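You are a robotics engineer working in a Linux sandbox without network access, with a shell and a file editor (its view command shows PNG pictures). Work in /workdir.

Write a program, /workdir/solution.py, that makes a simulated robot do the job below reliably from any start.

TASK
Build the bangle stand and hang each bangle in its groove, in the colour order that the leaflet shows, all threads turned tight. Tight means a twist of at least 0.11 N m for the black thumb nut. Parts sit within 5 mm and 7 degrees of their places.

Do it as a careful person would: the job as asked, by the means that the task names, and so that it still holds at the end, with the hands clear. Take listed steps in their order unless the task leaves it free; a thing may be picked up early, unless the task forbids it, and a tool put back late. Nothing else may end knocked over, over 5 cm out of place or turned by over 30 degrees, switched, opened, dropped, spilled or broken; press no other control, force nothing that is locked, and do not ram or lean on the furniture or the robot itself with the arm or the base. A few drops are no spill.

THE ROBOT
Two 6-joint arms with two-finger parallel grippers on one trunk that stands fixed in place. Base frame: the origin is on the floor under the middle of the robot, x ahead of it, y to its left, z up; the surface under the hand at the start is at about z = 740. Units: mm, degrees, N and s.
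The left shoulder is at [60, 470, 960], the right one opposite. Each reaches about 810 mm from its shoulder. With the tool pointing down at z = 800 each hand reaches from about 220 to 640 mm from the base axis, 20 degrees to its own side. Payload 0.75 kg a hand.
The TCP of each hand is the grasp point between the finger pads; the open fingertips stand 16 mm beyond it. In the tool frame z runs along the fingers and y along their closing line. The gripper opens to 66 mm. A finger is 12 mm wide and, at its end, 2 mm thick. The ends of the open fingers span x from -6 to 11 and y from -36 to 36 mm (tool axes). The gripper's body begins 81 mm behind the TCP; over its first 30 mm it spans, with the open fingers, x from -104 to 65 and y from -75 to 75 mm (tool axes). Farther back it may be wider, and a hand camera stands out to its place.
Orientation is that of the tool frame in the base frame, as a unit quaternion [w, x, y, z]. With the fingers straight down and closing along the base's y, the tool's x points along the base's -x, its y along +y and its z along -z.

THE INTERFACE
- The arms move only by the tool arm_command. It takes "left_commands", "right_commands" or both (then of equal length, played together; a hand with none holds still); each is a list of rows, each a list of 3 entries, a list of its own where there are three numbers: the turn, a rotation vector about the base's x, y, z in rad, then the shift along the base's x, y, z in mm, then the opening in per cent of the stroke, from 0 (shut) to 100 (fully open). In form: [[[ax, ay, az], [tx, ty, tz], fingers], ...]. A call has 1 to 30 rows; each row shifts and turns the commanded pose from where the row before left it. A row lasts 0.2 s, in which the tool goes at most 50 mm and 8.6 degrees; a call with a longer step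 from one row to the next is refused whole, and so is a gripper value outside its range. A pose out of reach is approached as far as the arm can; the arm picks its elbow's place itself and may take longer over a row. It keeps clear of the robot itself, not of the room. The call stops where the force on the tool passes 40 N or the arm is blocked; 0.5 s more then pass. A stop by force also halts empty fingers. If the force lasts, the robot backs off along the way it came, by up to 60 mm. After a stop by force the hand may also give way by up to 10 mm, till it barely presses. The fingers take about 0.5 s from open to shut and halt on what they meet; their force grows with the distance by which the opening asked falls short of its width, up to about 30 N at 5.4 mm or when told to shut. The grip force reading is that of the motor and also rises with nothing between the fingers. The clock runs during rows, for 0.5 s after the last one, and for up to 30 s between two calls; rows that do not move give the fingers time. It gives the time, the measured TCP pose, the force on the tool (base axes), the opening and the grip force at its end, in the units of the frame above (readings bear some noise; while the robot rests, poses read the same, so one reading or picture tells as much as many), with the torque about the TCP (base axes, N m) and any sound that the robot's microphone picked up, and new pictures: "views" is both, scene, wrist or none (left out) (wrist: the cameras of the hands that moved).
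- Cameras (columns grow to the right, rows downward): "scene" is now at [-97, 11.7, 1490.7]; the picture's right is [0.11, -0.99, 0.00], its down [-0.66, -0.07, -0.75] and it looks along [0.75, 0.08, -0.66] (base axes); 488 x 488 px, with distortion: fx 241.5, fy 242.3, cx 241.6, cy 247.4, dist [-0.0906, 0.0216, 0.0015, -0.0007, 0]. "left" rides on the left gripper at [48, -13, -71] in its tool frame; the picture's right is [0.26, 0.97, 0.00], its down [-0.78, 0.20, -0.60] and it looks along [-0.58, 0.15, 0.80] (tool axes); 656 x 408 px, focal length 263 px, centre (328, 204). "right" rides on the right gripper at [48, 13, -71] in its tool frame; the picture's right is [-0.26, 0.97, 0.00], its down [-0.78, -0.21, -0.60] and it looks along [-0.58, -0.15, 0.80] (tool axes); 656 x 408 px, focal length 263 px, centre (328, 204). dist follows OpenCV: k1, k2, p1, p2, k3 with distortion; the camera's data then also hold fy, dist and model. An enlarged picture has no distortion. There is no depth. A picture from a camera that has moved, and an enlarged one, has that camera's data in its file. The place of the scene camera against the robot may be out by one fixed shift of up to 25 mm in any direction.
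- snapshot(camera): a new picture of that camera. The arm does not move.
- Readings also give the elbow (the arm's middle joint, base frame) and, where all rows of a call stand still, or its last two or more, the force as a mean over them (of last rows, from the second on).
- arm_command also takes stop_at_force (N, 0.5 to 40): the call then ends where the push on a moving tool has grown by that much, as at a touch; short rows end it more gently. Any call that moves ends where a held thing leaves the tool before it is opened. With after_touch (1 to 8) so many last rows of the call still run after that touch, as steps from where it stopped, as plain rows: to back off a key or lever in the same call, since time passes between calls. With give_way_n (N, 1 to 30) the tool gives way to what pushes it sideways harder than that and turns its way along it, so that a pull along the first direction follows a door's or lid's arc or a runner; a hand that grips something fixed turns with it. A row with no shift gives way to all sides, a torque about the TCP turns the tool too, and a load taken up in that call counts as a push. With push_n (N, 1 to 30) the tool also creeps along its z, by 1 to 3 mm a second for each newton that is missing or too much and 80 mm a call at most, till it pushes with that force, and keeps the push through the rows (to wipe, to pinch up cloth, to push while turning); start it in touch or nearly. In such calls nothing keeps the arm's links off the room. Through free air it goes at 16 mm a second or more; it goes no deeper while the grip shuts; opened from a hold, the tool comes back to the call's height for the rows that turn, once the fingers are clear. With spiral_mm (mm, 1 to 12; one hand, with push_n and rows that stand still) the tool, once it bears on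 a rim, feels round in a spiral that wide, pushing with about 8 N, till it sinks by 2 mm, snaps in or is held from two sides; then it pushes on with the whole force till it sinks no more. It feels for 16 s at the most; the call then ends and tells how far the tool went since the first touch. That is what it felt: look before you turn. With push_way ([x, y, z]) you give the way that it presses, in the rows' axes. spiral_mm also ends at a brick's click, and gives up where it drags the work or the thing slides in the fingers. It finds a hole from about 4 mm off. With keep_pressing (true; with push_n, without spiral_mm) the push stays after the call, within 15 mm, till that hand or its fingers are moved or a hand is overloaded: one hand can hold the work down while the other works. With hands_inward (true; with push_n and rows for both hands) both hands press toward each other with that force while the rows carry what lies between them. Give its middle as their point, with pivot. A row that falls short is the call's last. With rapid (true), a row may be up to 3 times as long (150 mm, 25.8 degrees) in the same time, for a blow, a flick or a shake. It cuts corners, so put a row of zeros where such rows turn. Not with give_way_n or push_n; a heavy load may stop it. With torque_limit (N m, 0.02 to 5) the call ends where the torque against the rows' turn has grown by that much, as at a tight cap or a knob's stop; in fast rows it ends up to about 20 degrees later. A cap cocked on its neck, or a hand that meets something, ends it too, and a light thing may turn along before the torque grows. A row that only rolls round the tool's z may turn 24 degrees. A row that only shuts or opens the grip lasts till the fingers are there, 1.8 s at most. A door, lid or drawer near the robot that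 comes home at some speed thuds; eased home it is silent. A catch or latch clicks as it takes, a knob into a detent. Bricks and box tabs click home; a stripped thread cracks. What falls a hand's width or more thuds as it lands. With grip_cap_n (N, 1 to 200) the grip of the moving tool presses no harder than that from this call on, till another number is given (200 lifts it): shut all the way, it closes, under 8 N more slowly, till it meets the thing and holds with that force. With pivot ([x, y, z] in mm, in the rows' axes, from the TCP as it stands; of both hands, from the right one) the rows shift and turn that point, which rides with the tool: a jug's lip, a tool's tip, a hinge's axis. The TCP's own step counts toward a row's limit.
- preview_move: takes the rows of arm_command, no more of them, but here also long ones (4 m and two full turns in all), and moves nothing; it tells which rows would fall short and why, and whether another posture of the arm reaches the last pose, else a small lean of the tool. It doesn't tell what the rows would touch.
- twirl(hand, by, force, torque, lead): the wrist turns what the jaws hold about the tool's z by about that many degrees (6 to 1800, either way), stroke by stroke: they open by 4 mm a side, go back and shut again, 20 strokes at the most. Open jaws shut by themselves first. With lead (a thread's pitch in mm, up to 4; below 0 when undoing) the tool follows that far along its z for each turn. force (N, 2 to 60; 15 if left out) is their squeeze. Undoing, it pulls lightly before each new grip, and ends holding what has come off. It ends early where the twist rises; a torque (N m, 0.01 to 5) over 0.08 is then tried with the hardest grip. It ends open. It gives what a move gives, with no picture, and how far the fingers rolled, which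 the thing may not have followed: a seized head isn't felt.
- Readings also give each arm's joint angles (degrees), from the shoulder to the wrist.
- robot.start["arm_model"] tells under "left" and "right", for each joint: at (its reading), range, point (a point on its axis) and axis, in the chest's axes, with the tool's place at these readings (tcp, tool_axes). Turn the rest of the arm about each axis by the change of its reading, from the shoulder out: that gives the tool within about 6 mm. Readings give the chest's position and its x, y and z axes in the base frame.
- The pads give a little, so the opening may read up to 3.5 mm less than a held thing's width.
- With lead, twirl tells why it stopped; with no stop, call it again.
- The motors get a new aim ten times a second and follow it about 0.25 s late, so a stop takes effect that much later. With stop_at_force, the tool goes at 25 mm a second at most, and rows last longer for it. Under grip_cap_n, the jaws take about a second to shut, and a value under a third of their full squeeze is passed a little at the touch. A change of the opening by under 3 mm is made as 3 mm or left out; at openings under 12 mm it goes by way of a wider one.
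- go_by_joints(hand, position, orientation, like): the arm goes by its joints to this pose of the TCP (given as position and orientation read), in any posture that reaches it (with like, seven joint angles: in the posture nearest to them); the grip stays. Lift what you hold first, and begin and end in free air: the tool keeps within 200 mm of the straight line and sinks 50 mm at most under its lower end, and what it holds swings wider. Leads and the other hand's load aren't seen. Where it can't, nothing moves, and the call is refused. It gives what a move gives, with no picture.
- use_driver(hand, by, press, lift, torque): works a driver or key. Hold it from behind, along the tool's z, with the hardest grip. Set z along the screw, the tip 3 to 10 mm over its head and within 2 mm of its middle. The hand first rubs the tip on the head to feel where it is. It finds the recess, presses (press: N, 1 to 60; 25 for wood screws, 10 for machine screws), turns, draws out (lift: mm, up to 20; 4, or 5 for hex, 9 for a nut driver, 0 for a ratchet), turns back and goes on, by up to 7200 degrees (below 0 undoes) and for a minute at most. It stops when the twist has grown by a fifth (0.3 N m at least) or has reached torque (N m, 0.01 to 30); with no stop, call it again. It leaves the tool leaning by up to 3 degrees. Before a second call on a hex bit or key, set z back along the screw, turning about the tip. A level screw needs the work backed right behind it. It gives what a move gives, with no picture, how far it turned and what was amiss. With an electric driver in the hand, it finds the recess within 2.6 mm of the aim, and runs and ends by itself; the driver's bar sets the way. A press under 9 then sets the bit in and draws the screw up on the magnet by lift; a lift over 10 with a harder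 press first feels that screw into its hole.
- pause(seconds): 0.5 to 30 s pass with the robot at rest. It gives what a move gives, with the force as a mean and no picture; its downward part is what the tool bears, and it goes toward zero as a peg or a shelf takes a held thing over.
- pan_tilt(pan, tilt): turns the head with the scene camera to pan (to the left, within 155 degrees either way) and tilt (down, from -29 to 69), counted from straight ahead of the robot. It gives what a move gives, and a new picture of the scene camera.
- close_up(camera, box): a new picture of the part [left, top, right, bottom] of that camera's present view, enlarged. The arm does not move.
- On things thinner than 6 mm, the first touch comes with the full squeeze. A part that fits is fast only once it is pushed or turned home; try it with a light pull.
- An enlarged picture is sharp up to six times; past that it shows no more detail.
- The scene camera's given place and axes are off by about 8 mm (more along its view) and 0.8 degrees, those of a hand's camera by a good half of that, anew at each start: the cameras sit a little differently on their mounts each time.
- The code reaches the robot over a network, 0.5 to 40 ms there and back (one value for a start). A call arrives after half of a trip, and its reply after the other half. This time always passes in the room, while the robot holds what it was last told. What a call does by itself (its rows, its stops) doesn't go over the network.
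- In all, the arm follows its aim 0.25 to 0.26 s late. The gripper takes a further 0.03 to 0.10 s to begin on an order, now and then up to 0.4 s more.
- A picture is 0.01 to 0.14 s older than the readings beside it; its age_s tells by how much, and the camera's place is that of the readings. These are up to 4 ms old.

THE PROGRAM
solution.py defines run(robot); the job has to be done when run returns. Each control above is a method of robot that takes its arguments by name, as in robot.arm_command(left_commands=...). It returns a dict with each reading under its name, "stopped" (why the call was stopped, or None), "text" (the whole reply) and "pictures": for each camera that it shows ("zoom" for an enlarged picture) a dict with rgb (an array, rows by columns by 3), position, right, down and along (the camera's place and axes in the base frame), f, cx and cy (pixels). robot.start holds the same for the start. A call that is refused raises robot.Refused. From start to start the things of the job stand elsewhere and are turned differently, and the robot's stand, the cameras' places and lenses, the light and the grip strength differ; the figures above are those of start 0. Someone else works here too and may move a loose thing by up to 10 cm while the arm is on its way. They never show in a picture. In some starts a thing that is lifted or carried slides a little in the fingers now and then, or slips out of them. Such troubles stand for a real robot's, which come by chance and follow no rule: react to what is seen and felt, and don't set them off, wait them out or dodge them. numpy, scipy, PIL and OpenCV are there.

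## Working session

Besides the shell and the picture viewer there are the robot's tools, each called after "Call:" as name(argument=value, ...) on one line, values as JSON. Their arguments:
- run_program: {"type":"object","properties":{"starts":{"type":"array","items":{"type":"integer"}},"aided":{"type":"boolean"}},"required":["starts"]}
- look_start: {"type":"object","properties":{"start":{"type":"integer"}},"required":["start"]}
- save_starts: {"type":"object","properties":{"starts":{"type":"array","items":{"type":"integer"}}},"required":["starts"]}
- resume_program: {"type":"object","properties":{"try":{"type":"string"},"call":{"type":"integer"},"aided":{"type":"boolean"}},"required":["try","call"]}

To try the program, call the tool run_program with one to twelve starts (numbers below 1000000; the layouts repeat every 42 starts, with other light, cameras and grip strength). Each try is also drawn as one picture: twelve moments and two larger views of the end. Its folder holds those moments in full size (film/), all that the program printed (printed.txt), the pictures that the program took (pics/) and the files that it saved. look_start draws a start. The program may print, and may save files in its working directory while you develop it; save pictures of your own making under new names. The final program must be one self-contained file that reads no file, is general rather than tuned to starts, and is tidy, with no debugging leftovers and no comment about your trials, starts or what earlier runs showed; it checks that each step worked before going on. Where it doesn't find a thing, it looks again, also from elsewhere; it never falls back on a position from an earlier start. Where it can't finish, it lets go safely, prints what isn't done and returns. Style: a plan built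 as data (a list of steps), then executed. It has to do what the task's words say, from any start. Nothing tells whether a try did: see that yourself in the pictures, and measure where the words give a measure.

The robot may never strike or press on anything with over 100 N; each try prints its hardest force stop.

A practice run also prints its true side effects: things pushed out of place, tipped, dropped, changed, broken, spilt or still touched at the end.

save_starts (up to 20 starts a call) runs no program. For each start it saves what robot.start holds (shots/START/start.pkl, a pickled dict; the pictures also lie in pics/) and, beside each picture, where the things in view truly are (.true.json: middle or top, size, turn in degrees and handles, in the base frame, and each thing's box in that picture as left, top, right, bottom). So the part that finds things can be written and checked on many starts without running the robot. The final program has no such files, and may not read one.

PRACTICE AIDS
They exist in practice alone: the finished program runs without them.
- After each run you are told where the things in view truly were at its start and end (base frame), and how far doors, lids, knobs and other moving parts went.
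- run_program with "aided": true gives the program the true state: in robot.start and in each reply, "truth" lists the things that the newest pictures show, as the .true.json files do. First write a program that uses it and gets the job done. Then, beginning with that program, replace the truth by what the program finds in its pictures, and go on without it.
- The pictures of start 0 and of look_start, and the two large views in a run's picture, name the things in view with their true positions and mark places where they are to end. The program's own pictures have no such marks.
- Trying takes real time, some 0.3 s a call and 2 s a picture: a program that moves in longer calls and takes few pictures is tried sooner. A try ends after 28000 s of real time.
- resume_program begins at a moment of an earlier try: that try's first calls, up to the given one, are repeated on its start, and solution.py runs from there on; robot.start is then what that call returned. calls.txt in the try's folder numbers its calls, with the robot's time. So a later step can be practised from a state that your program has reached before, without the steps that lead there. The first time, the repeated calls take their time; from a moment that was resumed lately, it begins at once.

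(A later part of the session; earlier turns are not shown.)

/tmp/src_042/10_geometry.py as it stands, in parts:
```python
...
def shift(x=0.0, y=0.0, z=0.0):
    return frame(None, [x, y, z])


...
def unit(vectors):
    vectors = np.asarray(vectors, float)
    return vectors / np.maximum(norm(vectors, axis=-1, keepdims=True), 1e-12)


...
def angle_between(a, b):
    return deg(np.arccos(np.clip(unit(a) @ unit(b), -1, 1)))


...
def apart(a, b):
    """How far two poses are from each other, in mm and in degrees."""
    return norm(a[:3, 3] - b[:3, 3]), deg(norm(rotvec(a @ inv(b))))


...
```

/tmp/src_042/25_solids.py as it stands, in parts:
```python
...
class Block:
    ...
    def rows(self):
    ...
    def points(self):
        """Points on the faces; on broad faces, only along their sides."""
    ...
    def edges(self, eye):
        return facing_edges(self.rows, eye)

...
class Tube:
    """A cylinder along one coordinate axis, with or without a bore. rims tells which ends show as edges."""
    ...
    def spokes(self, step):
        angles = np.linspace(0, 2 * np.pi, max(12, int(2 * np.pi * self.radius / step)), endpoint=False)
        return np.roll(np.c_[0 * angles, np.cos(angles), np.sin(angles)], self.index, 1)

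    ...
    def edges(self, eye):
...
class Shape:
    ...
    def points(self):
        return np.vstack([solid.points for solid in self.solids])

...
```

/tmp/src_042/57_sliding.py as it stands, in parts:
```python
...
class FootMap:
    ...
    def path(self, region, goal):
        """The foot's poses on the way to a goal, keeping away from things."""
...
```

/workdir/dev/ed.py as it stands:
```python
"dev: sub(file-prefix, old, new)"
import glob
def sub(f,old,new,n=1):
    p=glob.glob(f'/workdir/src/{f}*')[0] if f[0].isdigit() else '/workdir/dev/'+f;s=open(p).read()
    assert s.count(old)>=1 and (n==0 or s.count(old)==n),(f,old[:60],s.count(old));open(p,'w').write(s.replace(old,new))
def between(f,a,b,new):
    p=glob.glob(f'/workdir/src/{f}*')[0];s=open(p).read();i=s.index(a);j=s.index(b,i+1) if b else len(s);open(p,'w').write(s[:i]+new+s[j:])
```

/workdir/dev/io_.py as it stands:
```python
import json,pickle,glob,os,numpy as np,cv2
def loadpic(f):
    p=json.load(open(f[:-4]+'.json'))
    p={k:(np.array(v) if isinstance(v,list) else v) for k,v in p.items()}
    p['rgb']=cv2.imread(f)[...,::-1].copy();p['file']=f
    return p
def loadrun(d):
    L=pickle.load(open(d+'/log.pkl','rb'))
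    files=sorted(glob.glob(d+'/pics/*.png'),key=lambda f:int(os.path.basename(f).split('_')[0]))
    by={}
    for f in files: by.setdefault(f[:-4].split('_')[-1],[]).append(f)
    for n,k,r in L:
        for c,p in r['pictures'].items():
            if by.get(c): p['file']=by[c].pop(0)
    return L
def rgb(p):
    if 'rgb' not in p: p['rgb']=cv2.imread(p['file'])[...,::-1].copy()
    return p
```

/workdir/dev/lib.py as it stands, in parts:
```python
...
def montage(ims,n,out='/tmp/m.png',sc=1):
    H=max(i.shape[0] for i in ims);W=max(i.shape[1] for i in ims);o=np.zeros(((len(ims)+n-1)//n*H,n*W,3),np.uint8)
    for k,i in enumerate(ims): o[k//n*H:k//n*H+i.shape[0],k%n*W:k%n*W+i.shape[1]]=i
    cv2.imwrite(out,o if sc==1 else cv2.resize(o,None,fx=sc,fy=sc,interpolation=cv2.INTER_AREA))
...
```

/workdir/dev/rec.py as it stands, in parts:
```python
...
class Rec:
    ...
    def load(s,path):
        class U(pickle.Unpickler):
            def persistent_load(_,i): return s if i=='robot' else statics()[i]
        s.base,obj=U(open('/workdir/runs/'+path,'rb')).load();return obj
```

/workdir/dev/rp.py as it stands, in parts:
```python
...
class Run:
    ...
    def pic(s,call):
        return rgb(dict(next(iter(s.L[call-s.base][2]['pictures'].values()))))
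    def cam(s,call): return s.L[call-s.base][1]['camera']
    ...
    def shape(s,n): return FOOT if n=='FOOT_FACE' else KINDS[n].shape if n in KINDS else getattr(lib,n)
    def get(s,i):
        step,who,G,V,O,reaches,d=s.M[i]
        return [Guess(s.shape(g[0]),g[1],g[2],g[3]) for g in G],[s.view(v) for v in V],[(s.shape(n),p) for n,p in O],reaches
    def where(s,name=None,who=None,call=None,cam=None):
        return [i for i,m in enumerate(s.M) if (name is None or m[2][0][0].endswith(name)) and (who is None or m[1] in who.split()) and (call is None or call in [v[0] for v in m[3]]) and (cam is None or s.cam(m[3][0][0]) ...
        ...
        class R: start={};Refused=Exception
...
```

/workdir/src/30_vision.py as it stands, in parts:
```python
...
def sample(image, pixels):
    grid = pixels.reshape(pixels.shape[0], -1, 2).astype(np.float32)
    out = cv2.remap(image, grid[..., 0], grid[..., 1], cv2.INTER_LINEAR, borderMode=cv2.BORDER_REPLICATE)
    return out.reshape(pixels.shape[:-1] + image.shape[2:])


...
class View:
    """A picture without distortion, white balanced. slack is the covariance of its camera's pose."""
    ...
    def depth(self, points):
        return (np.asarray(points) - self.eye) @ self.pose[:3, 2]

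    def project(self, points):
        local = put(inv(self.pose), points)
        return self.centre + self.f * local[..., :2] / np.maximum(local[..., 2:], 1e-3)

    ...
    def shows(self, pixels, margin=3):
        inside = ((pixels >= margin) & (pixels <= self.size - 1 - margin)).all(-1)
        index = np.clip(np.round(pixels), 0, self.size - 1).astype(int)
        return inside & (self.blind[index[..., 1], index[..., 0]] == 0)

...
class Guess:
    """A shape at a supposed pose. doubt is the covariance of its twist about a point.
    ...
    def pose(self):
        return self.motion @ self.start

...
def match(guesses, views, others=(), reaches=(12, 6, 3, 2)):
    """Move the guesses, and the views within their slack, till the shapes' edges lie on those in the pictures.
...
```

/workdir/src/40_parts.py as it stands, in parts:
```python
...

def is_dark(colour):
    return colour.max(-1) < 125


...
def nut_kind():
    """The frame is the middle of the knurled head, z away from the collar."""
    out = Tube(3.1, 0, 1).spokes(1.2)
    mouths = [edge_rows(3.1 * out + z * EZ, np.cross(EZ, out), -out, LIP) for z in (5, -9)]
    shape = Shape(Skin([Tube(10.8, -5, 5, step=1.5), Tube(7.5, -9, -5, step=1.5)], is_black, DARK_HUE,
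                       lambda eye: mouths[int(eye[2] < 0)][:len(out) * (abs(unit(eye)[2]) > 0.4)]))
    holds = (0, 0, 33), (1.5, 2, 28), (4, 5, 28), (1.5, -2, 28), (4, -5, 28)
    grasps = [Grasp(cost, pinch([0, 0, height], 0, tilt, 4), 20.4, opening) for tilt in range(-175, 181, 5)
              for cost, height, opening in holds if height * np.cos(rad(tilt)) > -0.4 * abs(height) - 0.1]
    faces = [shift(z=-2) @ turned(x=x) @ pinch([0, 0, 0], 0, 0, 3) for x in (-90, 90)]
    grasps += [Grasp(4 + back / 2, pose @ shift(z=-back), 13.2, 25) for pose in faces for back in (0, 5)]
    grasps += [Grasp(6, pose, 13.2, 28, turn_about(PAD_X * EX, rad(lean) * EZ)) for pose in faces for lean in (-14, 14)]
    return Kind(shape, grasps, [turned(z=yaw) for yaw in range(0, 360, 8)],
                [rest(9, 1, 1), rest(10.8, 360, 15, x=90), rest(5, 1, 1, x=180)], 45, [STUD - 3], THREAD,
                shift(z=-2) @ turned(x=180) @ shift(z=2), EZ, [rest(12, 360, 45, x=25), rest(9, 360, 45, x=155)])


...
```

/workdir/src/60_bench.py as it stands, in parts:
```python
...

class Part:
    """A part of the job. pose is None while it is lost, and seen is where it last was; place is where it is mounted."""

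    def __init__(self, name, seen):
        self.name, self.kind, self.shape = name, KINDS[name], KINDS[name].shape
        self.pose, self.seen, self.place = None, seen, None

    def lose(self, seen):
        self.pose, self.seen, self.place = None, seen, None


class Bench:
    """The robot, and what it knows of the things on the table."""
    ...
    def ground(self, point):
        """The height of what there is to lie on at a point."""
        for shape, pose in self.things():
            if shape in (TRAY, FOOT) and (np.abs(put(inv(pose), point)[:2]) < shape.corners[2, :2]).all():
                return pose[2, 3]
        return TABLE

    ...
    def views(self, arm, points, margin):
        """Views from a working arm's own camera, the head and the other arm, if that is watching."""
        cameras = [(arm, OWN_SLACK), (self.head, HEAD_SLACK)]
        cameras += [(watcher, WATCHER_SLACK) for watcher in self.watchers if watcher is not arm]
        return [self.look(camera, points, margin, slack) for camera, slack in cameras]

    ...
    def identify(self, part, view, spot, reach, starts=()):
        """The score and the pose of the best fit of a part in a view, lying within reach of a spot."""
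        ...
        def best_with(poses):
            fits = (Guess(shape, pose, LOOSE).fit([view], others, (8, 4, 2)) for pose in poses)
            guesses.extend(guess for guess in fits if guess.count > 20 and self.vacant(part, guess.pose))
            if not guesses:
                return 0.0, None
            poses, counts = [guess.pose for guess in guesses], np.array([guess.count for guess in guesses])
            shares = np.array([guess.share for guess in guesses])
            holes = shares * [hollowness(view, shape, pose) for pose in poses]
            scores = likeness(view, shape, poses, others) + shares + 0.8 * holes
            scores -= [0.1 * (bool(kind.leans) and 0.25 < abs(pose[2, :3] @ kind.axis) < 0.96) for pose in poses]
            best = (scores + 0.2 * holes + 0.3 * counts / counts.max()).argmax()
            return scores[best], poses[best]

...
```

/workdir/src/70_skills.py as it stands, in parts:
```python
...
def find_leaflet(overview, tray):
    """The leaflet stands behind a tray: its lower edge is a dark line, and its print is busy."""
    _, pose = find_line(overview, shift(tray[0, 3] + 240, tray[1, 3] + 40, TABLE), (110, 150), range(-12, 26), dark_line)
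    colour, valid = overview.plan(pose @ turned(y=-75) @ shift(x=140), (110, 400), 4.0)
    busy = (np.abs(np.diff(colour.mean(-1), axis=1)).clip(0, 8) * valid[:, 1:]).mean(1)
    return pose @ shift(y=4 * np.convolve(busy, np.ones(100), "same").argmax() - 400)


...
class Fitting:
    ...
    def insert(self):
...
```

View /tmp/s.png

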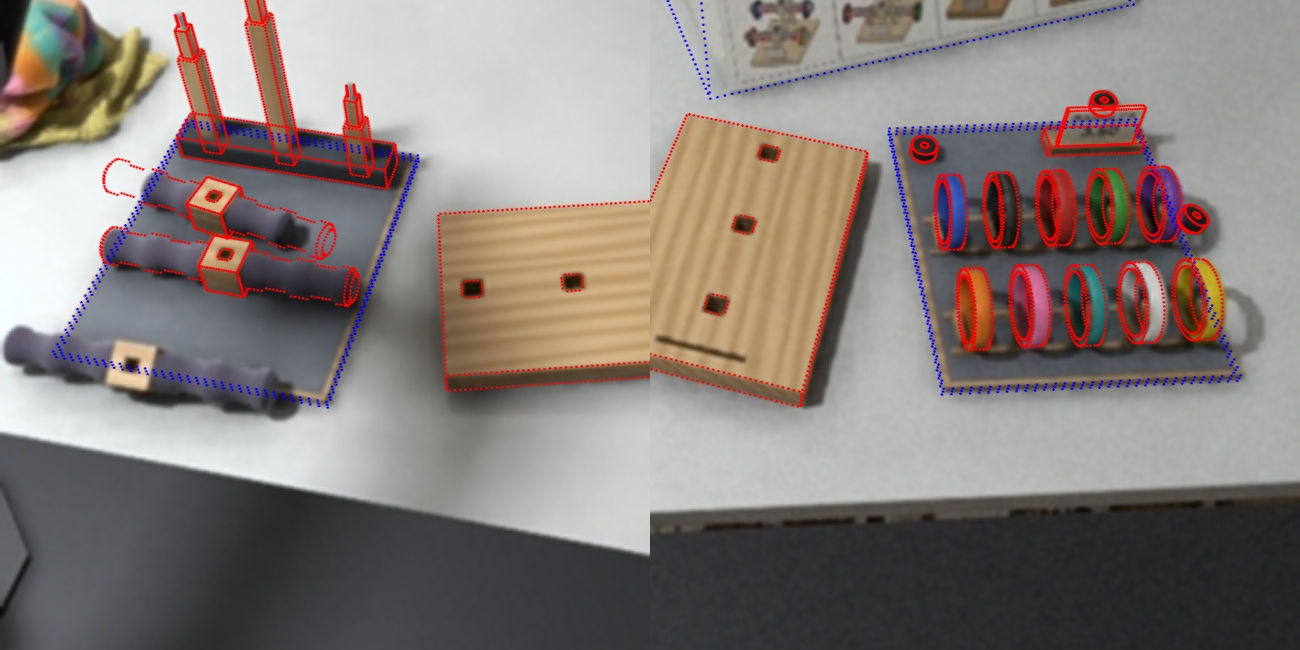

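View /tmp/b.png

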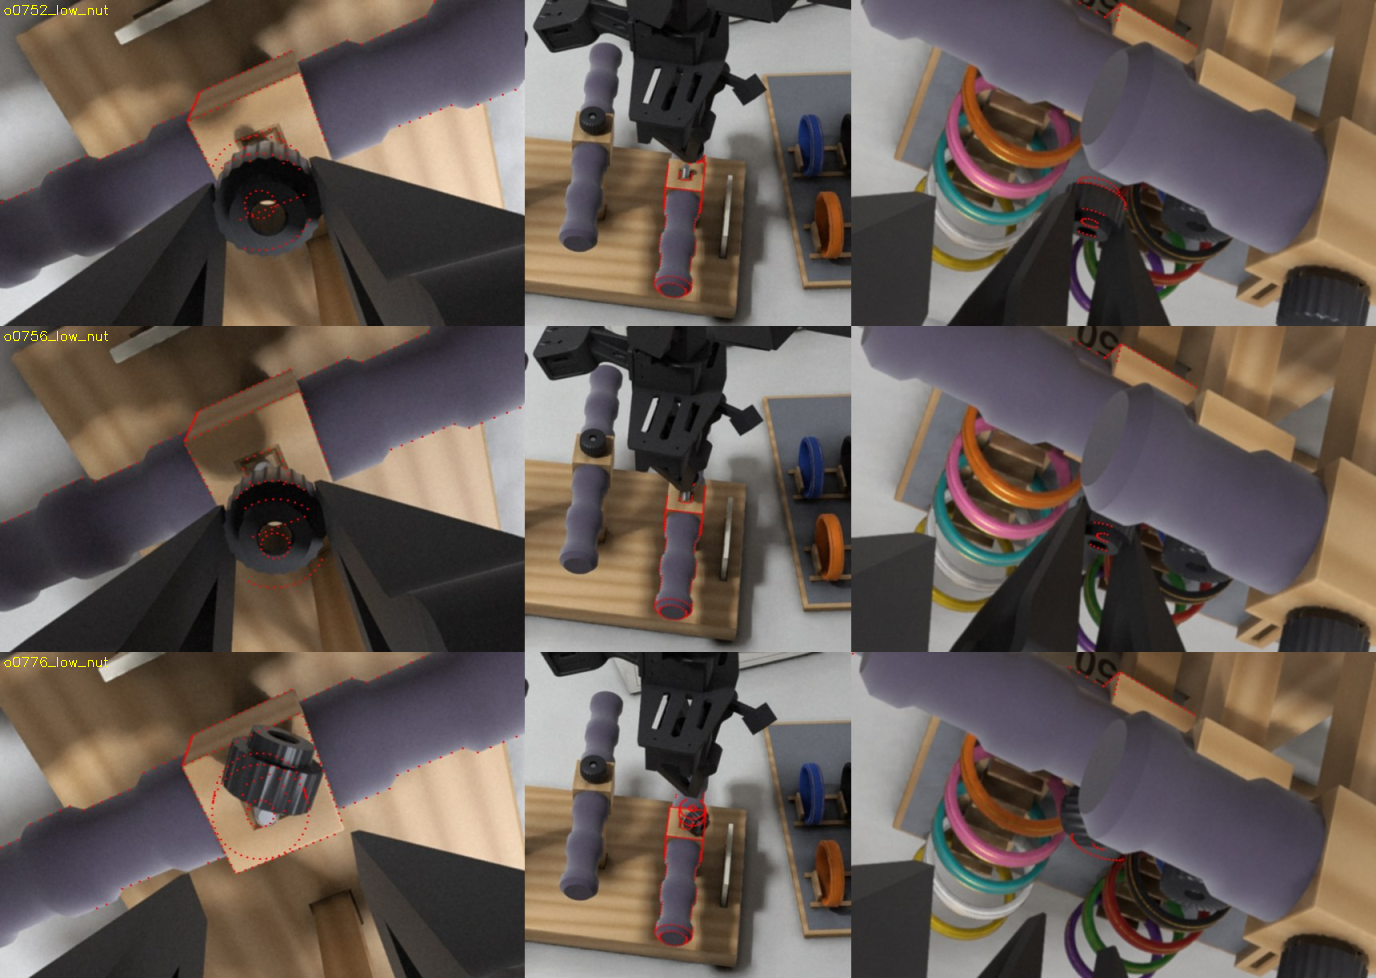

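```bash
cd /workdir/dev; cat > nutviews.py <<'EOF'
"collect the views in which nuts were identified"
from rp import *
import re,glob
D=[]
for d in sorted(glob.glob('/workdir/runs/0[34]*/log.txt')):
    run=d.split('/')[-2]
    if int(run[:3])<37: continue
    try: R=Run(run)
    except Exception as e: print(run,e);continue
    step=2;views={}
    for m in R.M:
        for v in m[3]: views.setdefault(v[0],v)
    for line in open(d):
        m=re.match(r'== (\d+)',line)
        if m: step=int(m.group(1))
        m=re.match(r'\s+(\d+)\s+identify nut \[(.*)\] ([\d.]+)',line)
        if not m or step>18: continue
        c=int(m.group(1));spot=np.array(eval('['+m.group(2)+']'));old=float(m.group(3))
        if old<1.0 or c not in views: continue
        i=next(i for i,m in enumerate(R.M) if m[3][0][0]==c)
        D.append(dict(run=run,call=c,step=step,spot=spot,old=old,view=views[c],pic=R.pic(c),cam=R.cam(c),others=R.M[i][4]))
pickle.dump(D,open('/tmp/nutviews.pkl','wb'));print(len(D),sum(d['cam']!='scene' for d in D))
EOF
/tmp/py nutviews.py; cat > nv.py <<'EOF'
from rp import *
D=pickle.load(open('/tmp/nutviews.pkl','rb'))
def view(d):
    call,(meta,white),pose,slack,blind=d['view'];V=View(d['pic'],pose,white)
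    h,w=V.blind[::4,::4].shape;V.blind=cv2.resize(np.unpackbits(blind)[:h*w].reshape(h,w),tuple(V.size),interpolation=cv2.INTER_NEAREST);return V
def bench(d):
    b=Bench.__new__(Bench);b.arms=[];b.parts=[];b.edge=shift(200,0,TABLE)
    b.fixtures=[(Run.shape(None,n),p) for n,p in d['others'] if n!='LEAFLET'];return b
def crop(v,pose,N=130,fit=False,gain=2.2,half=17):
    u=v.project(put(pose,[0,0,-2]));h=half*v.f/v.depth(pose[:3,3]);k=N/(2*h)
    M=np.array([[k,0,N/2-k*u[0]],[0,k,N/2-k*u[1]]]);im=cv2.warpAffine(v.image,M,(N,N),flags=cv2.INTER_CUBIC)[...,::-1]
    im=(255*np.clip(im*gain/255,0,1)**.9).astype(np.uint8).copy()
    if fit:
        sh=KINDS['nut'].shape;rows=sh.edges(sh.skins[0],put(inv(pose),v.eye))
        for p in v.project(put(pose,rows[::2,:3])): cv2.circle(im,tuple(np.round(M@[*p,1]).astype(int).tolist()),0,(0,0,255),-1)
    return im
EOF
cat > t_a.py <<'EOF'
from nv import *
from multiprocessing import Pool
def f(i):
    d=D[i];v=view(d);b=bench(d);s,pose=b.identify(Part('nut',d['spot']),v,d['spot'],20);return s,pose
if __name__=='__main__':
    out=Pool(2).map(f,range(len(D)));pickle.dump(out,open('/tmp/nutfits.pkl','wb'))
EOF
time /tmp/py t_a.py
```

```text
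278 147
real	9m11.003s
user	17m49.775s
sys	0m0.502s
```

```bash
cd /workdir/dev; cat > t_a.py <<'EOF'
from nv import *
F=pickle.load(open('/tmp/nutfits.pkl','rb'));ims=[]
for i,(d,(s,pose)) in enumerate(zip(D,F)):
    if d['cam']=='scene' or pose is None: continue
    v=view(d);im=crop(v,pose,112);ang=angle_between(v.eye-pose[:3,3],EZ)
    tag='U' if pose[2,2]>.8 else 'D' if pose[2,2]<-.8 else 'S'
    cv2.putText(im,f'{i} {tag}',(1,11),0,.42,(0,0,255),1);cv2.putText(im,f'{ang:.0f}',(1,109),0,.4,(0,0,255),1);ims.append(im)
montage(ims,15,'/tmp/a.png')
EOF
/tmp/py t_a.py
```

```text
(no output)
```

View /tmp/a.png

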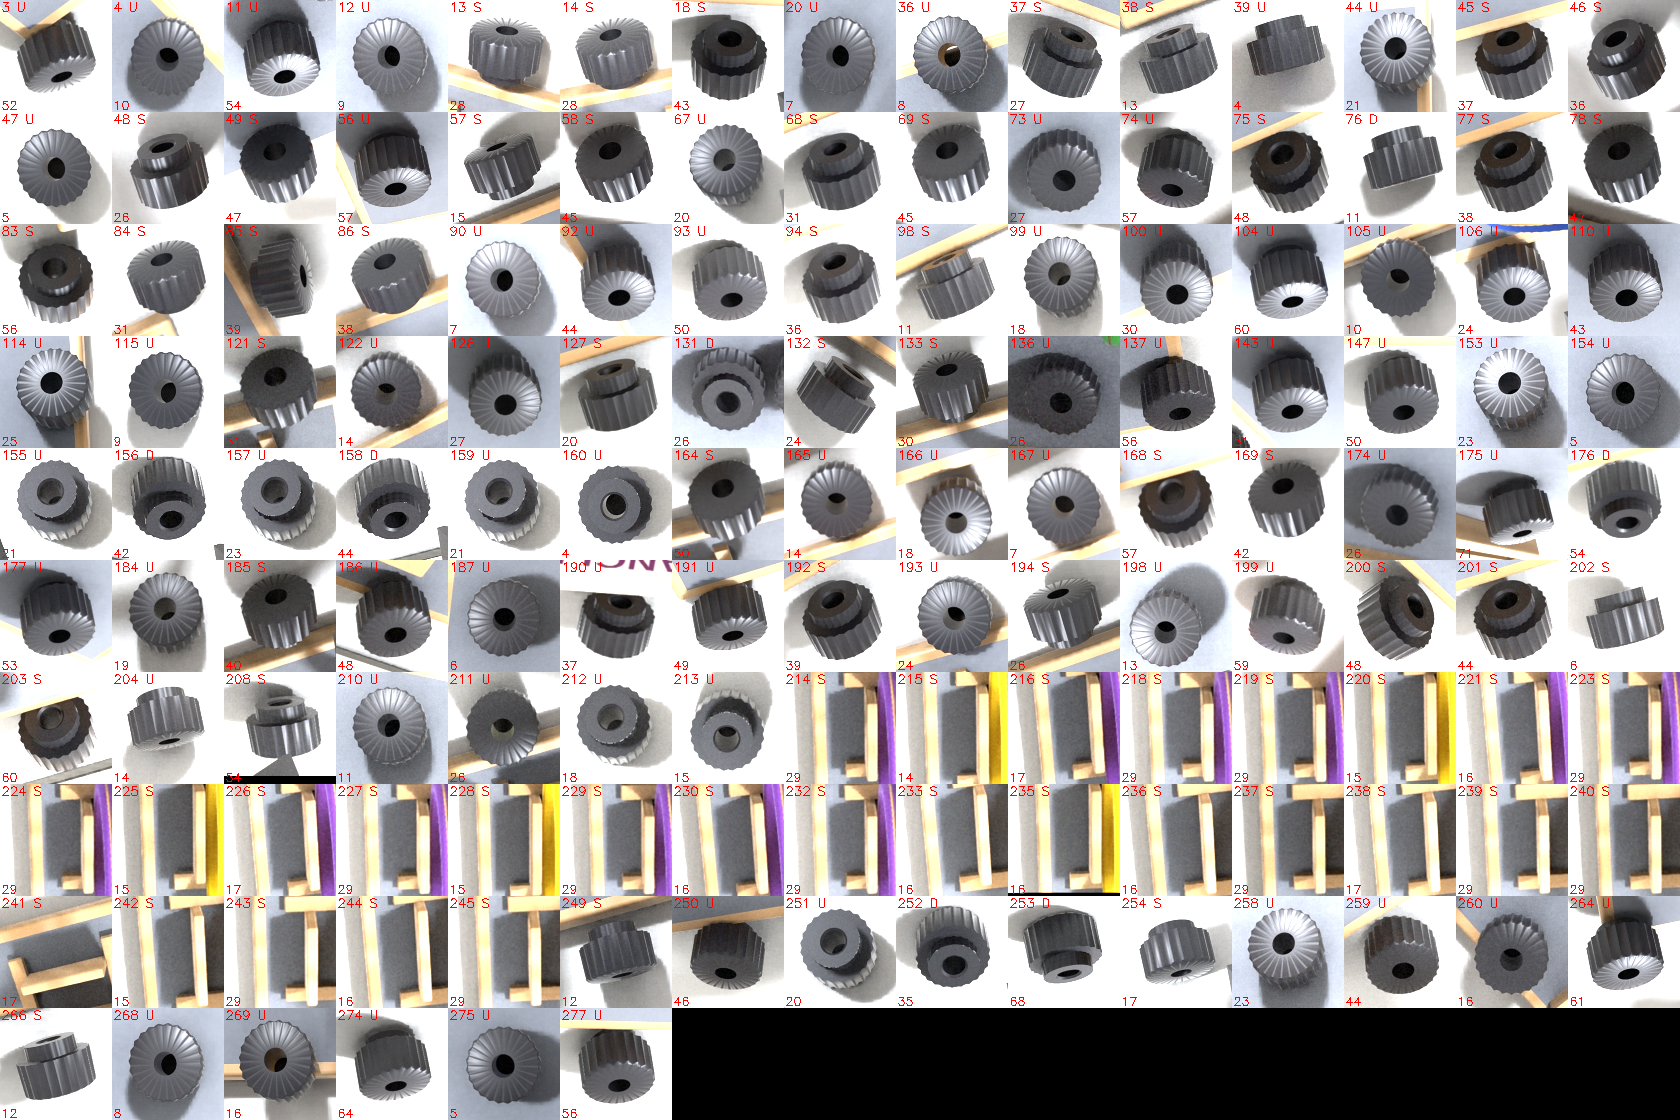

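```bash
cd /workdir/dev; cat > t_a.py <<'EOF'
from nv import *
F=pickle.load(open('/tmp/nutfits.pkl','rb'));ims=[]
def fan(v,pose):
    eye=put(inv(pose),v.eye);z=5 if eye[2]>0 else -9
    ang=np.linspace(0,2*np.pi,144,endpoint=False);out=np.c_[np.cos(ang),np.sin(ang),0*ang];side=np.cross(EZ,out)
    pts=np.arange(4.5,9.1,.5)[:,None,None]*out+z*EZ
    g=lambda p:np.log(10+sample(v.image,v.project(put(pose,p))).mean(-1))
    t,r=(np.abs(g(pts+.35*w)-g(pts-.35*w)).mean() for w in(side,out))
    return (t-r)/(t+r),t,r,abs(unit(eye)[2]),eye[2]>0,v.f/norm(eye)
rows=[]
for i,(d,(s,pose)) in enumerate(zip(D,F)):
    if d['cam']=='scene' or pose is None: continue
    v=view(d);f=fan(v,pose)
    if f[3]<.3: continue
    im=crop(v,pose,100,fit=False)
    cv2.putText(im,f'{i} {"H" if f[4] else "C"} {f[0]:.2f}',(1,11),0,.42,(0,0,255),1);cv2.putText(im,f'{f[3]:.1f} {f[5]:.0f}px {s:.1f}',(1,97),0,.4,(0,0,255),1);rows.append((f[0],im))
rows.sort(key=first)
montage([r[1] for r in rows],16,'/tmp/a.png')
EOF
/tmp/py t_a.py
```

```text
(no output)
```

View /tmp/a.png

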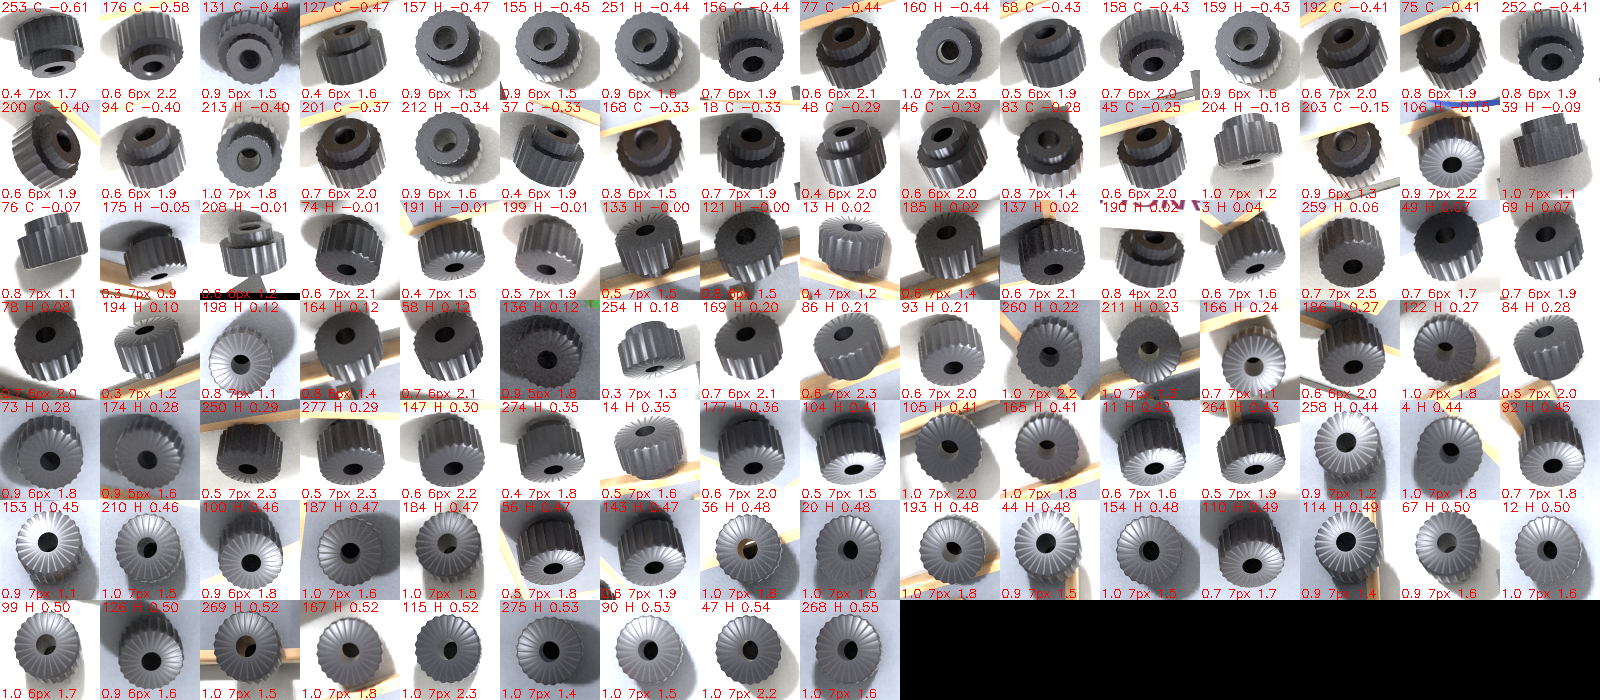

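```bash
cd /workdir/dev; cat ../src/25_solids.py | sed -n 1,201p | grep -n "class Tube" -A62 | head -90; grep -n "class Skin\|class Shape" -A34 ../src/25_solids.py | sed -n 1,75p
```

```text
96:class Tube:
97-    """A cylinder along one coordinate axis, with or without a bore. rims tells which ends show as edges."""
98-
99-    def __init__(self, radius, low, high, bore=0.0, axis=2, step=3.0, rims=(-1, 1)):
100-        self.radius, self.low, self.high, self.bore, self.step = radius, low, high, bore, step
101-        self.axis, self.index = np.eye(3)[axis], axis
102-        out = self.spokes(step)
103-        self.rows = np.vstack([np.zeros((0, 12))] + [
104-            np.c_[r * out + z * self.axis, np.cross(self.axis, out), sign * out, np.tile(end * self.axis, (len(out), 1))]
105-            for r, sign in ((radius, 1), (bore, -1)) for z, end in ((low, -1), (high, 1)) if r and end in rims])
106-        self.corners = np.vstack([radius * out + z * self.axis for z in (low, high)])
107-        self.points = np.vstack([r * self.spokes(GRAIN) + z * self.axis for r in (radius, bore or radius / 2)
108-                                 for z in np.linspace(low, high, int((high - low) / GRAIN) + 2 if r == radius else 2)])
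109-
110-    def spokes(self, step):
111-        angles = np.linspace(0, 2 * np.pi, max(12, int(2 * np.pi * self.radius / step)), endpoint=False)
112-        return np.roll(np.c_[0 * angles, np.cos(angles), np.sin(angles)], self.index, 1)
113-
114-    def flat(self, vectors):
115-        return vectors * (1 - self.axis)
116-
117-    def edges(self, eye):
118-        rows, toward = [facing_edges(self.rows, eye)], self.flat(eye)
119-        if norm(toward) > 1.05 * self.radius:
120-            line = stations(self.low * self.axis, self.high * self.axis, self.step)
121-            for side in (-1, 1):
122-                out = spin(self.index, side * np.arccos(self.radius / norm(toward))) @ unit(toward)
123-                rows.append(edge_rows(line + self.radius * out, self.axis, out, OUTLINE))
124-        rows = np.vstack(rows)
125-        return rows[~self.hides(rows[:, :3], eye)] if self.bore else rows
126-
127-    def hides(self, points, ends, grow=-0.15):
128-        both, way = np.array([self.axis, -self.axis]).T, ends - points
129-        enter, leave = slab(points @ both, way @ both, np.array([self.high, -self.low]) + grow)
130-        start, way = self.flat(points), self.flat(way)
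131-        square = np.maximum((way ** 2).sum(-1), 1e-9)
132-        middle = -(start * way).sum(-1) / square
133-        nearest = norm(start + middle[..., None] * way, axis=-1)
134-        outer, inner = (np.sqrt(np.maximum(r ** 2 - nearest ** 2, 0) / square)
135-                        for r in (self.radius + grow, max(self.bore - grow, 0) * (self.bore > 0)))
136-        enter, leave = np.maximum(enter, middle - outer), np.minimum(leave, middle + outer)
137-        return (leave > enter) & ((enter < middle - inner) | (leave > middle + inner))
138-
139-    def gap(self, points):
140-        along, out = points @ self.axis, norm(self.flat(points), axis=-1)
141-        return np.max([along - self.high, self.low - along, out - self.radius,
142-                       self.bore - out if self.bore else out - self.radius], axis=0)
143-
144-    def mask(self, project, size):
145-        mask = convex_mask(project(self.corners), size)
146-        if self.bore:
147-            front, back = (convex_mask(project(self.bore * self.spokes(self.step) + z * self.axis), size)
148-                           for z in (self.low, self.high))
149-            mask &= 1 - (front & back)
150-        return mask
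151-
152-
153-def hole_lips(centre, width, step=3.0):
154-    rows = []
155-    for (along, across), side in product(((EX, EY), (EY, EX)), (-1, 1)):
156-        middle = np.array(centre) + side * across * width / 2
157-        rows.append(edge_rows(stations(middle - 0.4 * width * along, middle + 0.4 * width * along, step),
158-                              along, -side * across, LIP))
168:class Shape:
169-    """A body made of skins. hull is a plainer form of it, by which it hides and touches other things."""
170-
171-    def __init__(self, *skins, hull=None):
172-        self.skins = skins
173-        self.solids = [solid for skin in skins for solid in skin.solids] or hull
174-        self.hull = hull or self.solids
175-        self.corners = np.vstack([solid.corners for solid in self.hull])
176-        self.middle = (self.corners.min(0) + self.corners.max(0)) / 2
177-        self.radius = norm(self.corners - self.middle, axis=1).max()
178-
179-    @cached_property
180-    def points(self):
181-        return np.vstack([solid.points for solid in self.solids])
182-
183-    def edges(self, skin, eye):
184-        """The edges of one skin that the body itself does not hide."""
185-        groups = [solid.edges(eye) for solid in skin.solids]
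186-        rows = np.vstack(groups)
187-        points, keep = rows[:, :3] + 0.4 * unit(eye - rows[:, :3]), np.ones(len(rows), bool)
188-        for solid in self.solids:
189-            own = np.repeat([solid is owner for owner in skin.solids], [len(group) for group in groups])
190-            keep &= own | ~solid.hides(points, eye)
191-        return np.vstack([rows[keep]] + ([skin.marks(eye)] if skin.marks else []))
192-
193-    def hides(self, points, ends, grow=-0.15):
194-        return np.any([solid.hides(points, ends, grow) for solid in self.hull], axis=0)
195-
196-    def gap(self, points):
197-        return min(solid.gap(points).min() for solid in self.hull)
198-
199-
200-def mask_of(solids, pose, project, size):
201-    return np.bitwise_or.reduce([solid.mask(lambda points: project(put(pose, points)), size) for solid in solids])
```

```bash
cd /workdir/dev; cat > t_a.py <<'EOF'
from nv import *
F=pickle.load(open('/tmp/nutfits.pkl','rb'));ims=[]
for i in (39,76,204,208,190,166,106,175,198,153,13,194,254,214,215,241):
    d=D[i];s,pose=F[i];v=view(d);b=bench(d);im=crop(v,pose,200,fit=True,gain=1.6,half=24)
    g=Guess(KINDS['nut'].shape,pose,EXACT).fit([v],b.fixtures,(2,))
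    cv2.putText(im,f'{i} {d["old"]}>{s:.2f} sh{g.share:.2f} z{pose[2,3]:.0f}/{b.ground(pose[:3,3]):.0f}',(1,11),0,.42,(0,0,255),1);ims.append(im)
    print(i,d['run'],d['call'],d['spot'],pose[:3,3].round(),pose[:3,2].round(2))
montage(ims,8,'/tmp/a.png')
EOF
/tmp/py t_a.py
```

```text
39 037_start206 1020 [ 495.  -156.   750.8] [ 495. -159.  749.] [ 0. -0.  1.]
76 041_start232 722 [ 374.9 -152.   750.8] [ 377. -151.  748.] [ 0.02  0.4  -0.92]
204 043_start316 1281 [ 399.7 -434.   750.8] [ 400. -436.  749.] [-0.01 -0.    1.  ]
208 043_start319 550 [ 615.  -380.7  746.8] [ 641. -401.  750.] [-0.86  0.51 -0.01]
190 043_start314 84 [ 634.  -413.   754.2] [ 638. -414.  749.] [ 0.01 -0.01  1.  ]
166 043_start300 744 [ 527.8 -187.3  750.9] [ 527. -188.  751.] [-0.01  0.41  0.91]
106 042_start253 793 [ 480.5 -169.1  746.3] [ 478. -169.  750.] [-0.  0.  1.]
175 043_start306 485 [ 635.  -271.9  753.7] [ 637. -281.  757.] [-0.    0.01  1.  ]
198 043_start316 903 [ 605.2 -259.3  756.6] [ 611. -264.  759.] [-0.06  0.4   0.91]
153 043_start297 508 [ 568.3 -227.6  755.7] [ 570. -229.  756.] [0.02 0.05 1.  ]
13 037_start201 711 [ 406.4 -163.   749.9] [ 408. -161.  752.] [ 0.01  1.   -0.02]
194 043_start314 629 [ 637.4 -413.3  748.1] [ 637. -412.  750.] [ 0.98 -0.18 -0.04]
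254 043_start320 666 [ 409.  -444.   750.8] [ 401. -447.  752.] [-1.   -0.02  0.01]
214 043_start319 836 [ 464.9 -397.   754.8] [ 464. -398.  759.] [0.01 1.   0.03]
215 043_start319 837 [ 359.9 -394.   754.8] [ 374. -397.  759.] [0.01 1.   0.04]
241 043_start319 1239 [ 462.9 -399.6  760.5] [ 469. -399.  759.] [-0.   -0.99 -0.14]
```

View /tmp/a.png

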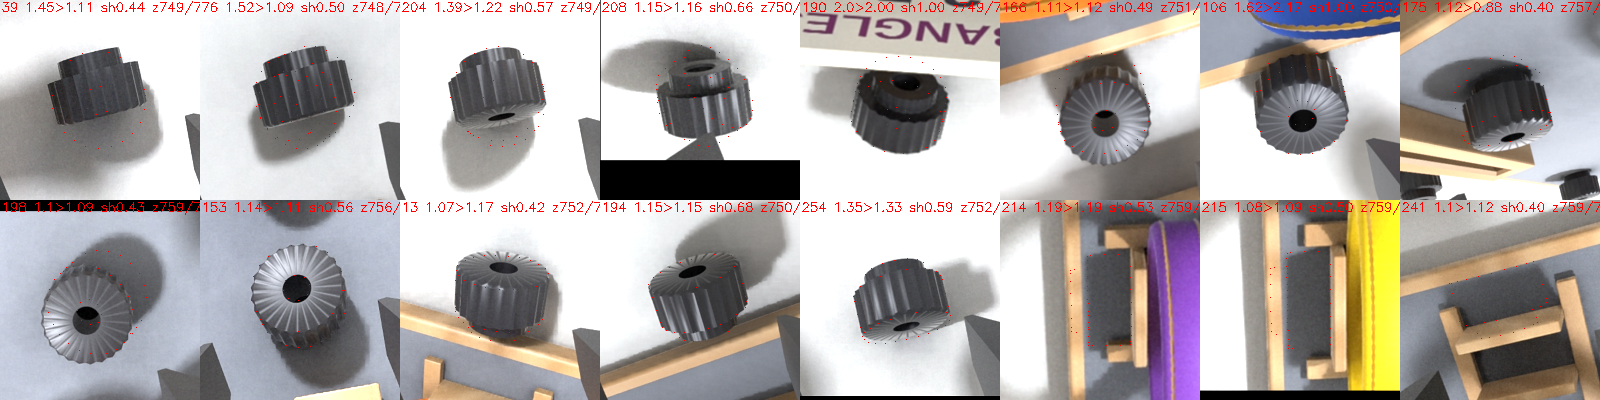

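```bash
cd /workdir/dev; cat > /tmp/e1.py <<'EOF'
import sys; sys.path.insert(0,'/workdir/dev')
from ed import *
sub('70','range(-12, 26), dark_line)','range(-28, 29), dark_line)')
sub('60','''class Part:
''','''def knurling(view, pose):
    """How well a close view bears out a nut's pose: there are grooves down its side and across its top, none below."""
    eye, out = put(inv(pose), view.eye), Tube(1, 0, 1).spokes(0.05)
    if view.f / norm(eye) < 3.5:
        return 0.0

    def grooves(points, way, normal):
        facing = np.broadcast_to((unit(eye - points) * normal).sum(-1).clip(0.25) - 0.25, points.shape[:2])
        facing = facing * view.shows(view.project(put(pose, points)))
        steps = np.array([[points + sign * 0.35 * step for sign in (1, -1)] for step in (np.cross(EZ, out), way)])
        light = np.log(10 + sample(view.image, view.project(put(pose, steps))).mean(-1))
        across, along = (np.abs(light[:, 0] - light[:, 1]) * facing).mean((1, 2))
        return (across - along) / (across + along + 0.002)

    top, ring = eye[2] > 0, np.arange(4.5, 9.1, 0.5)[:, None, None] * out
    side = grooves(10.4 * out + np.arange(-4, 4.1, 1)[:, None, None] * EZ, EZ, out)
    end = grooves(ring + (5 if top else -9) * EZ, out, EZ if top else -EZ)
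    return 0.7 * side + (end if top else -0.5 * end if end < 0 else -2 * end)


class Part:
''')
EOF
cp -r ../src /tmp/src_043; python /tmp/e1.py; cat > t_a.py <<'EOF'
from nv import *
F=pickle.load(open('/tmp/nutfits.pkl','rb'));rows=[]
for i,(d,(s,pose)) in enumerate(zip(D,F)):
    if d['cam']=='scene' or pose is None or 216<i<241: continue
    v=view(d);k=knurling(v,pose);k2=knurling(v,pose@KINDS['nut'].flip)
    im=crop(v,pose,100,fit=False)
    cv2.putText(im,f'{i} {k:.2f}',(1,11),0,.42,(0,0,255),1);cv2.putText(im,f'{k2:.2f} {s:.1f}',(1,97),0,.4,(0,0,255),1);rows.append((k,im))
rows.sort(key=first)
montage([r[1] for r in rows[:64]],16,'/tmp/a.png');print(np.round([r[0] for r in rows[64:]],1))
EOF
/tmp/py t_a.py
```

```text
[0.5 0.5 0.5 0.5 0.5 0.5 0.5 0.5 0.5 0.5 0.5 0.5 0.5 0.5 0.5 0.5 0.5 0.5 0.5 0.5 0.5 0.5 0.5 0.5 0.5 0.5 0.5 0.5 0.5 0.5 0.5 0.5 0.5 0.5 0.6 0.6 0.6 0.6 0.6 0.6 0.6 0.6
 0.6 0.6 0.6 0.6 0.6 0.6 0.7 0.7 0.7 0.7 0.7 0.7 0.7 0.7 0.7]
```

View /tmp/a.png

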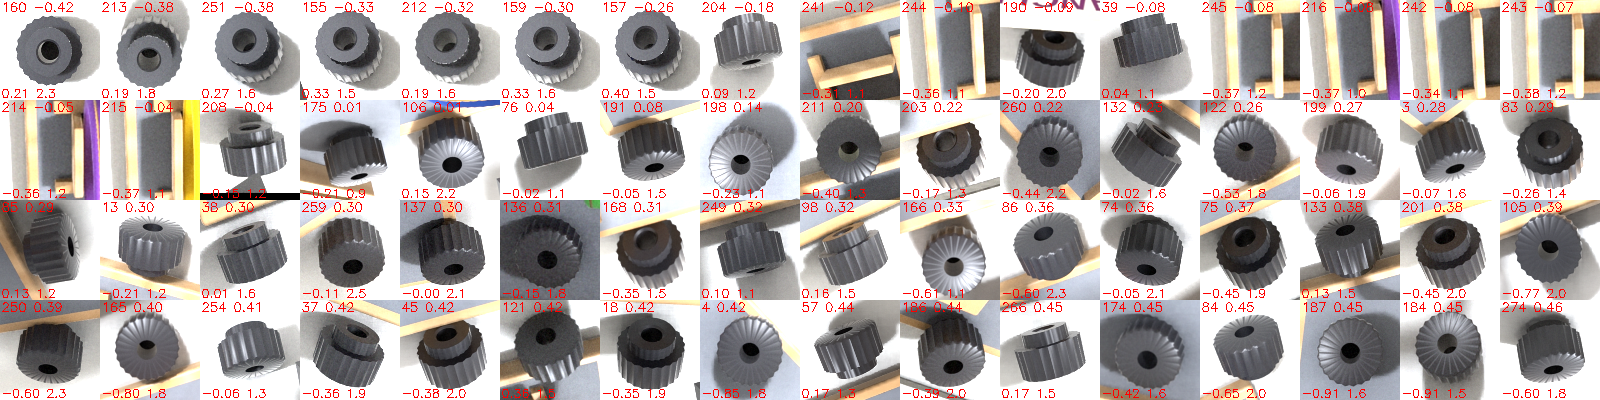

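```bash
cd /workdir/dev; cat > /tmp/e1.py <<'EOF'
import sys; sys.path.insert(0,'/workdir/dev')
from ed import *
sub('60','''    return 0.7 * side + (end if top else -0.5 * end if end < 0 else -2 * end)''','''    return side + (1.5 * end if top else -end if end < 0 else -3 * end) - 0.3''')
sub('60','''            best = (scores + 0.2 * holes''','''            scores += [part.name == "nut" and knurling(view, pose) for pose in poses]
            best = (scores + 0.2 * holes''')
sub('40','''[:len(out) * (abs(unit(eye)[2]) > 0.4)]))''','''[:len(out) * (abs(unit(eye)[2]) > 0.4)], rim=is_glossy_black))''')
sub('40','''def is_dark(colour):''','''def is_glossy_black(colour):
    return colour.max(-1) < GL


GL = 80


def is_dark(colour):''')
EOF
python /tmp/e1.py; grep -n "^Skin\|Skin = " -A3 ../src/25_solids.py; cat > t_b.py <<'EOF'
from nv import *
import time
from multiprocessing import Pool
HARD=[160,213,251,155,212,204,241,244,190,39,214,215,208,175,106,76,191,198,211,203,260,132,122,199,3,83,85,13,38,136,168,249,98,166,153,194,254,131,253,176,266,57,44,114,73,36]
def f(a):
    i,gl=a;lib.GL=gl
    d=D[i];v=view(d);b=bench(d);t=time.process_time();s,pose=b.identify(Part('nut',d['spot']),v,d['spot'],20)
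    if pose is None: return np.zeros((120,120,3),np.uint8)
    im=crop(v,pose,120,gain=1.6,half=19);M=KINDS['nut'].shape
    u=v.project(put(pose,[0,0,-2]));k=120/(2*19*v.f/v.depth(pose[:3,3]))
    for p in v.project(put(pose,M.edges(M.skins[0],put(inv(pose),v.eye))[::2,:3])): cv2.circle(im,tuple(np.round((p-u)*k+60).astype(int).tolist()),1,(0,0,255),-1)
    cv2.putText(im,f'{i} {s:.2f} {pose[2,2]:.1f}',(1,11),0,.42,(255,0,0),1);return im
if __name__=='__main__':
    cv2.setNumThreads(1);gl=int(sys.argv[1]);ids=[int(a) for a in sys.argv[2:]] or HARD
    montage(Pool(2).map(f,[(i,gl) for i in ids],1),12,f'/tmp/g{gl}.png')
EOF
time OMP_NUM_THREADS=1 OPENBLAS_NUM_THREADS=1 /tmp/py t_b.py 105
```

```text
165:Skin = namedtuple("Skin", "solids material hue marks stroke rim", defaults=(None, None, 0.0, None))
166-
167-
168-class Shape:
real	1m53.261s
user	3m36.230s
sys	0m0.281s
```

View /tmp/g105.png

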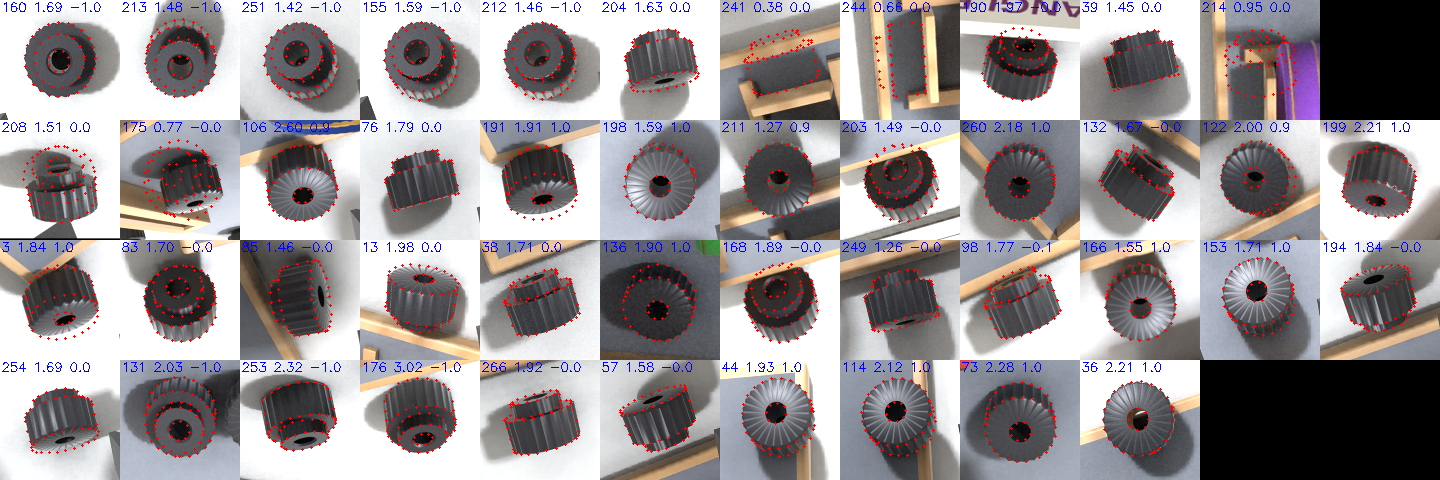

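```bash
cd /workdir/dev; cat > t_c.py <<'EOF'
from nv import *
from multiprocessing import Pool
F=pickle.load(open('/tmp/nutfits.pkl','rb'))
def f(i):
    lib.GL=105;d=D[i];v=view(d);b=bench(d);return b.identify(Part('nut',d['spot']),v,d['spot'],20)
if __name__=='__main__':
    cv2.setNumThreads(1);ids=[i for i,d in enumerate(D) if d['cam']=='scene'];out=Pool(2).map(f,ids,1);ims=[]
    print('mean change',np.mean([o[0]-F[i][0] for i,o in zip(ids,out)]))
    for i,(s,pose) in zip(ids,out):
        s0,p0=F[i]
        if pose is None or p0 is None or pose[:3,2]@p0[:3,2]<.85 or norm(pose[:3,3]-p0[:3,3])>4 or (s>1.15)!=(s0>1.15):
            v=view(D[i]);M=KINDS['nut'].shape;row=[]
            for s_,p in((s0,p0),(s,pose)):
                if p is None: row.append(np.zeros((110,110,3),np.uint8));continue
                im=crop(v,p,110,gain=1.6,half=22);u=v.project(put(p,[0,0,-2]));k=110/(2*22*v.f/v.depth(p[:3,3]))
                for q in v.project(put(p,M.edges(M.skins[0],put(inv(p),v.eye))[::3,:3])): cv2.circle(im,tuple(np.round((q-u)*k+55).astype(int).tolist()),0,(0,0,255),-1)
                cv2.putText(im,f'{i} {s_:.2f} {p[2,2]:.1f}',(1,11),0,.42,(255,0,0),1);row.append(im)
            ims.append(np.vstack(row))
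    print(len(ids),len(ims));montage(ims,14,'/tmp/a.png')
EOF
time OMP_NUM_THREADS=1 OPENBLAS_NUM_THREADS=1 /tmp/py t_c.py; cat > t_d.py <<'EOF'
from rp import *
import glob
for run in ['043_start313','043_start314','043_start320','043_start322','043_start329','043_start300']:
    R=Run(run);res=[]
    for i in R.where(name='nut',who='measure'):
        if R.M[i][5]!=(16,16,8,4,2): continue
        o=[]
        for gl in(80,105):
            lib.GL=gl;G,V,O,re=R.get(i);match(G,V,O,re);o.append((G[0].share,G[0].pose))
        res.append((o[0][0],o[1][0],apart(o[0][1],o[1][1])[0]))
    res=np.array(res);print(run,len(res),res.mean(0).round(2),np.sort(res[:,2])[-4:].round(1),res[res[:,2]>1.5].round(2).tolist())
EOF
time /tmp/py t_d.py
```

```text
mean change 0.00687220351677486
131 15
043_start313 24 [0.83 0.83 0.02] [0.  0.  0.1 0.1] []
043_start314 24 [0.78 0.8  0.07] [0.1 0.1 0.2 0.7] []
043_start320 24 [0.75 0.76 0.11] [0.2 0.3 0.5 0.7] []
043_start322 24 [0.74 0.75 0.05] [0.1 0.1 0.2 0.4] []
043_start329 24 [0.75 0.78 0.18] [0.1 0.2 1.6 1.6] [[0.64, 0.77, 1.59], [0.94, 0.84, 1.57]]
043_start300 24 [0.75 0.81 0.12] [0.3 0.3 0.3 0.3] []
real	4m35.899s
user	8m43.916s
sys	0m0.407s

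real	1m48.951s
user	1m44.663s
sys	0m0.982s
```

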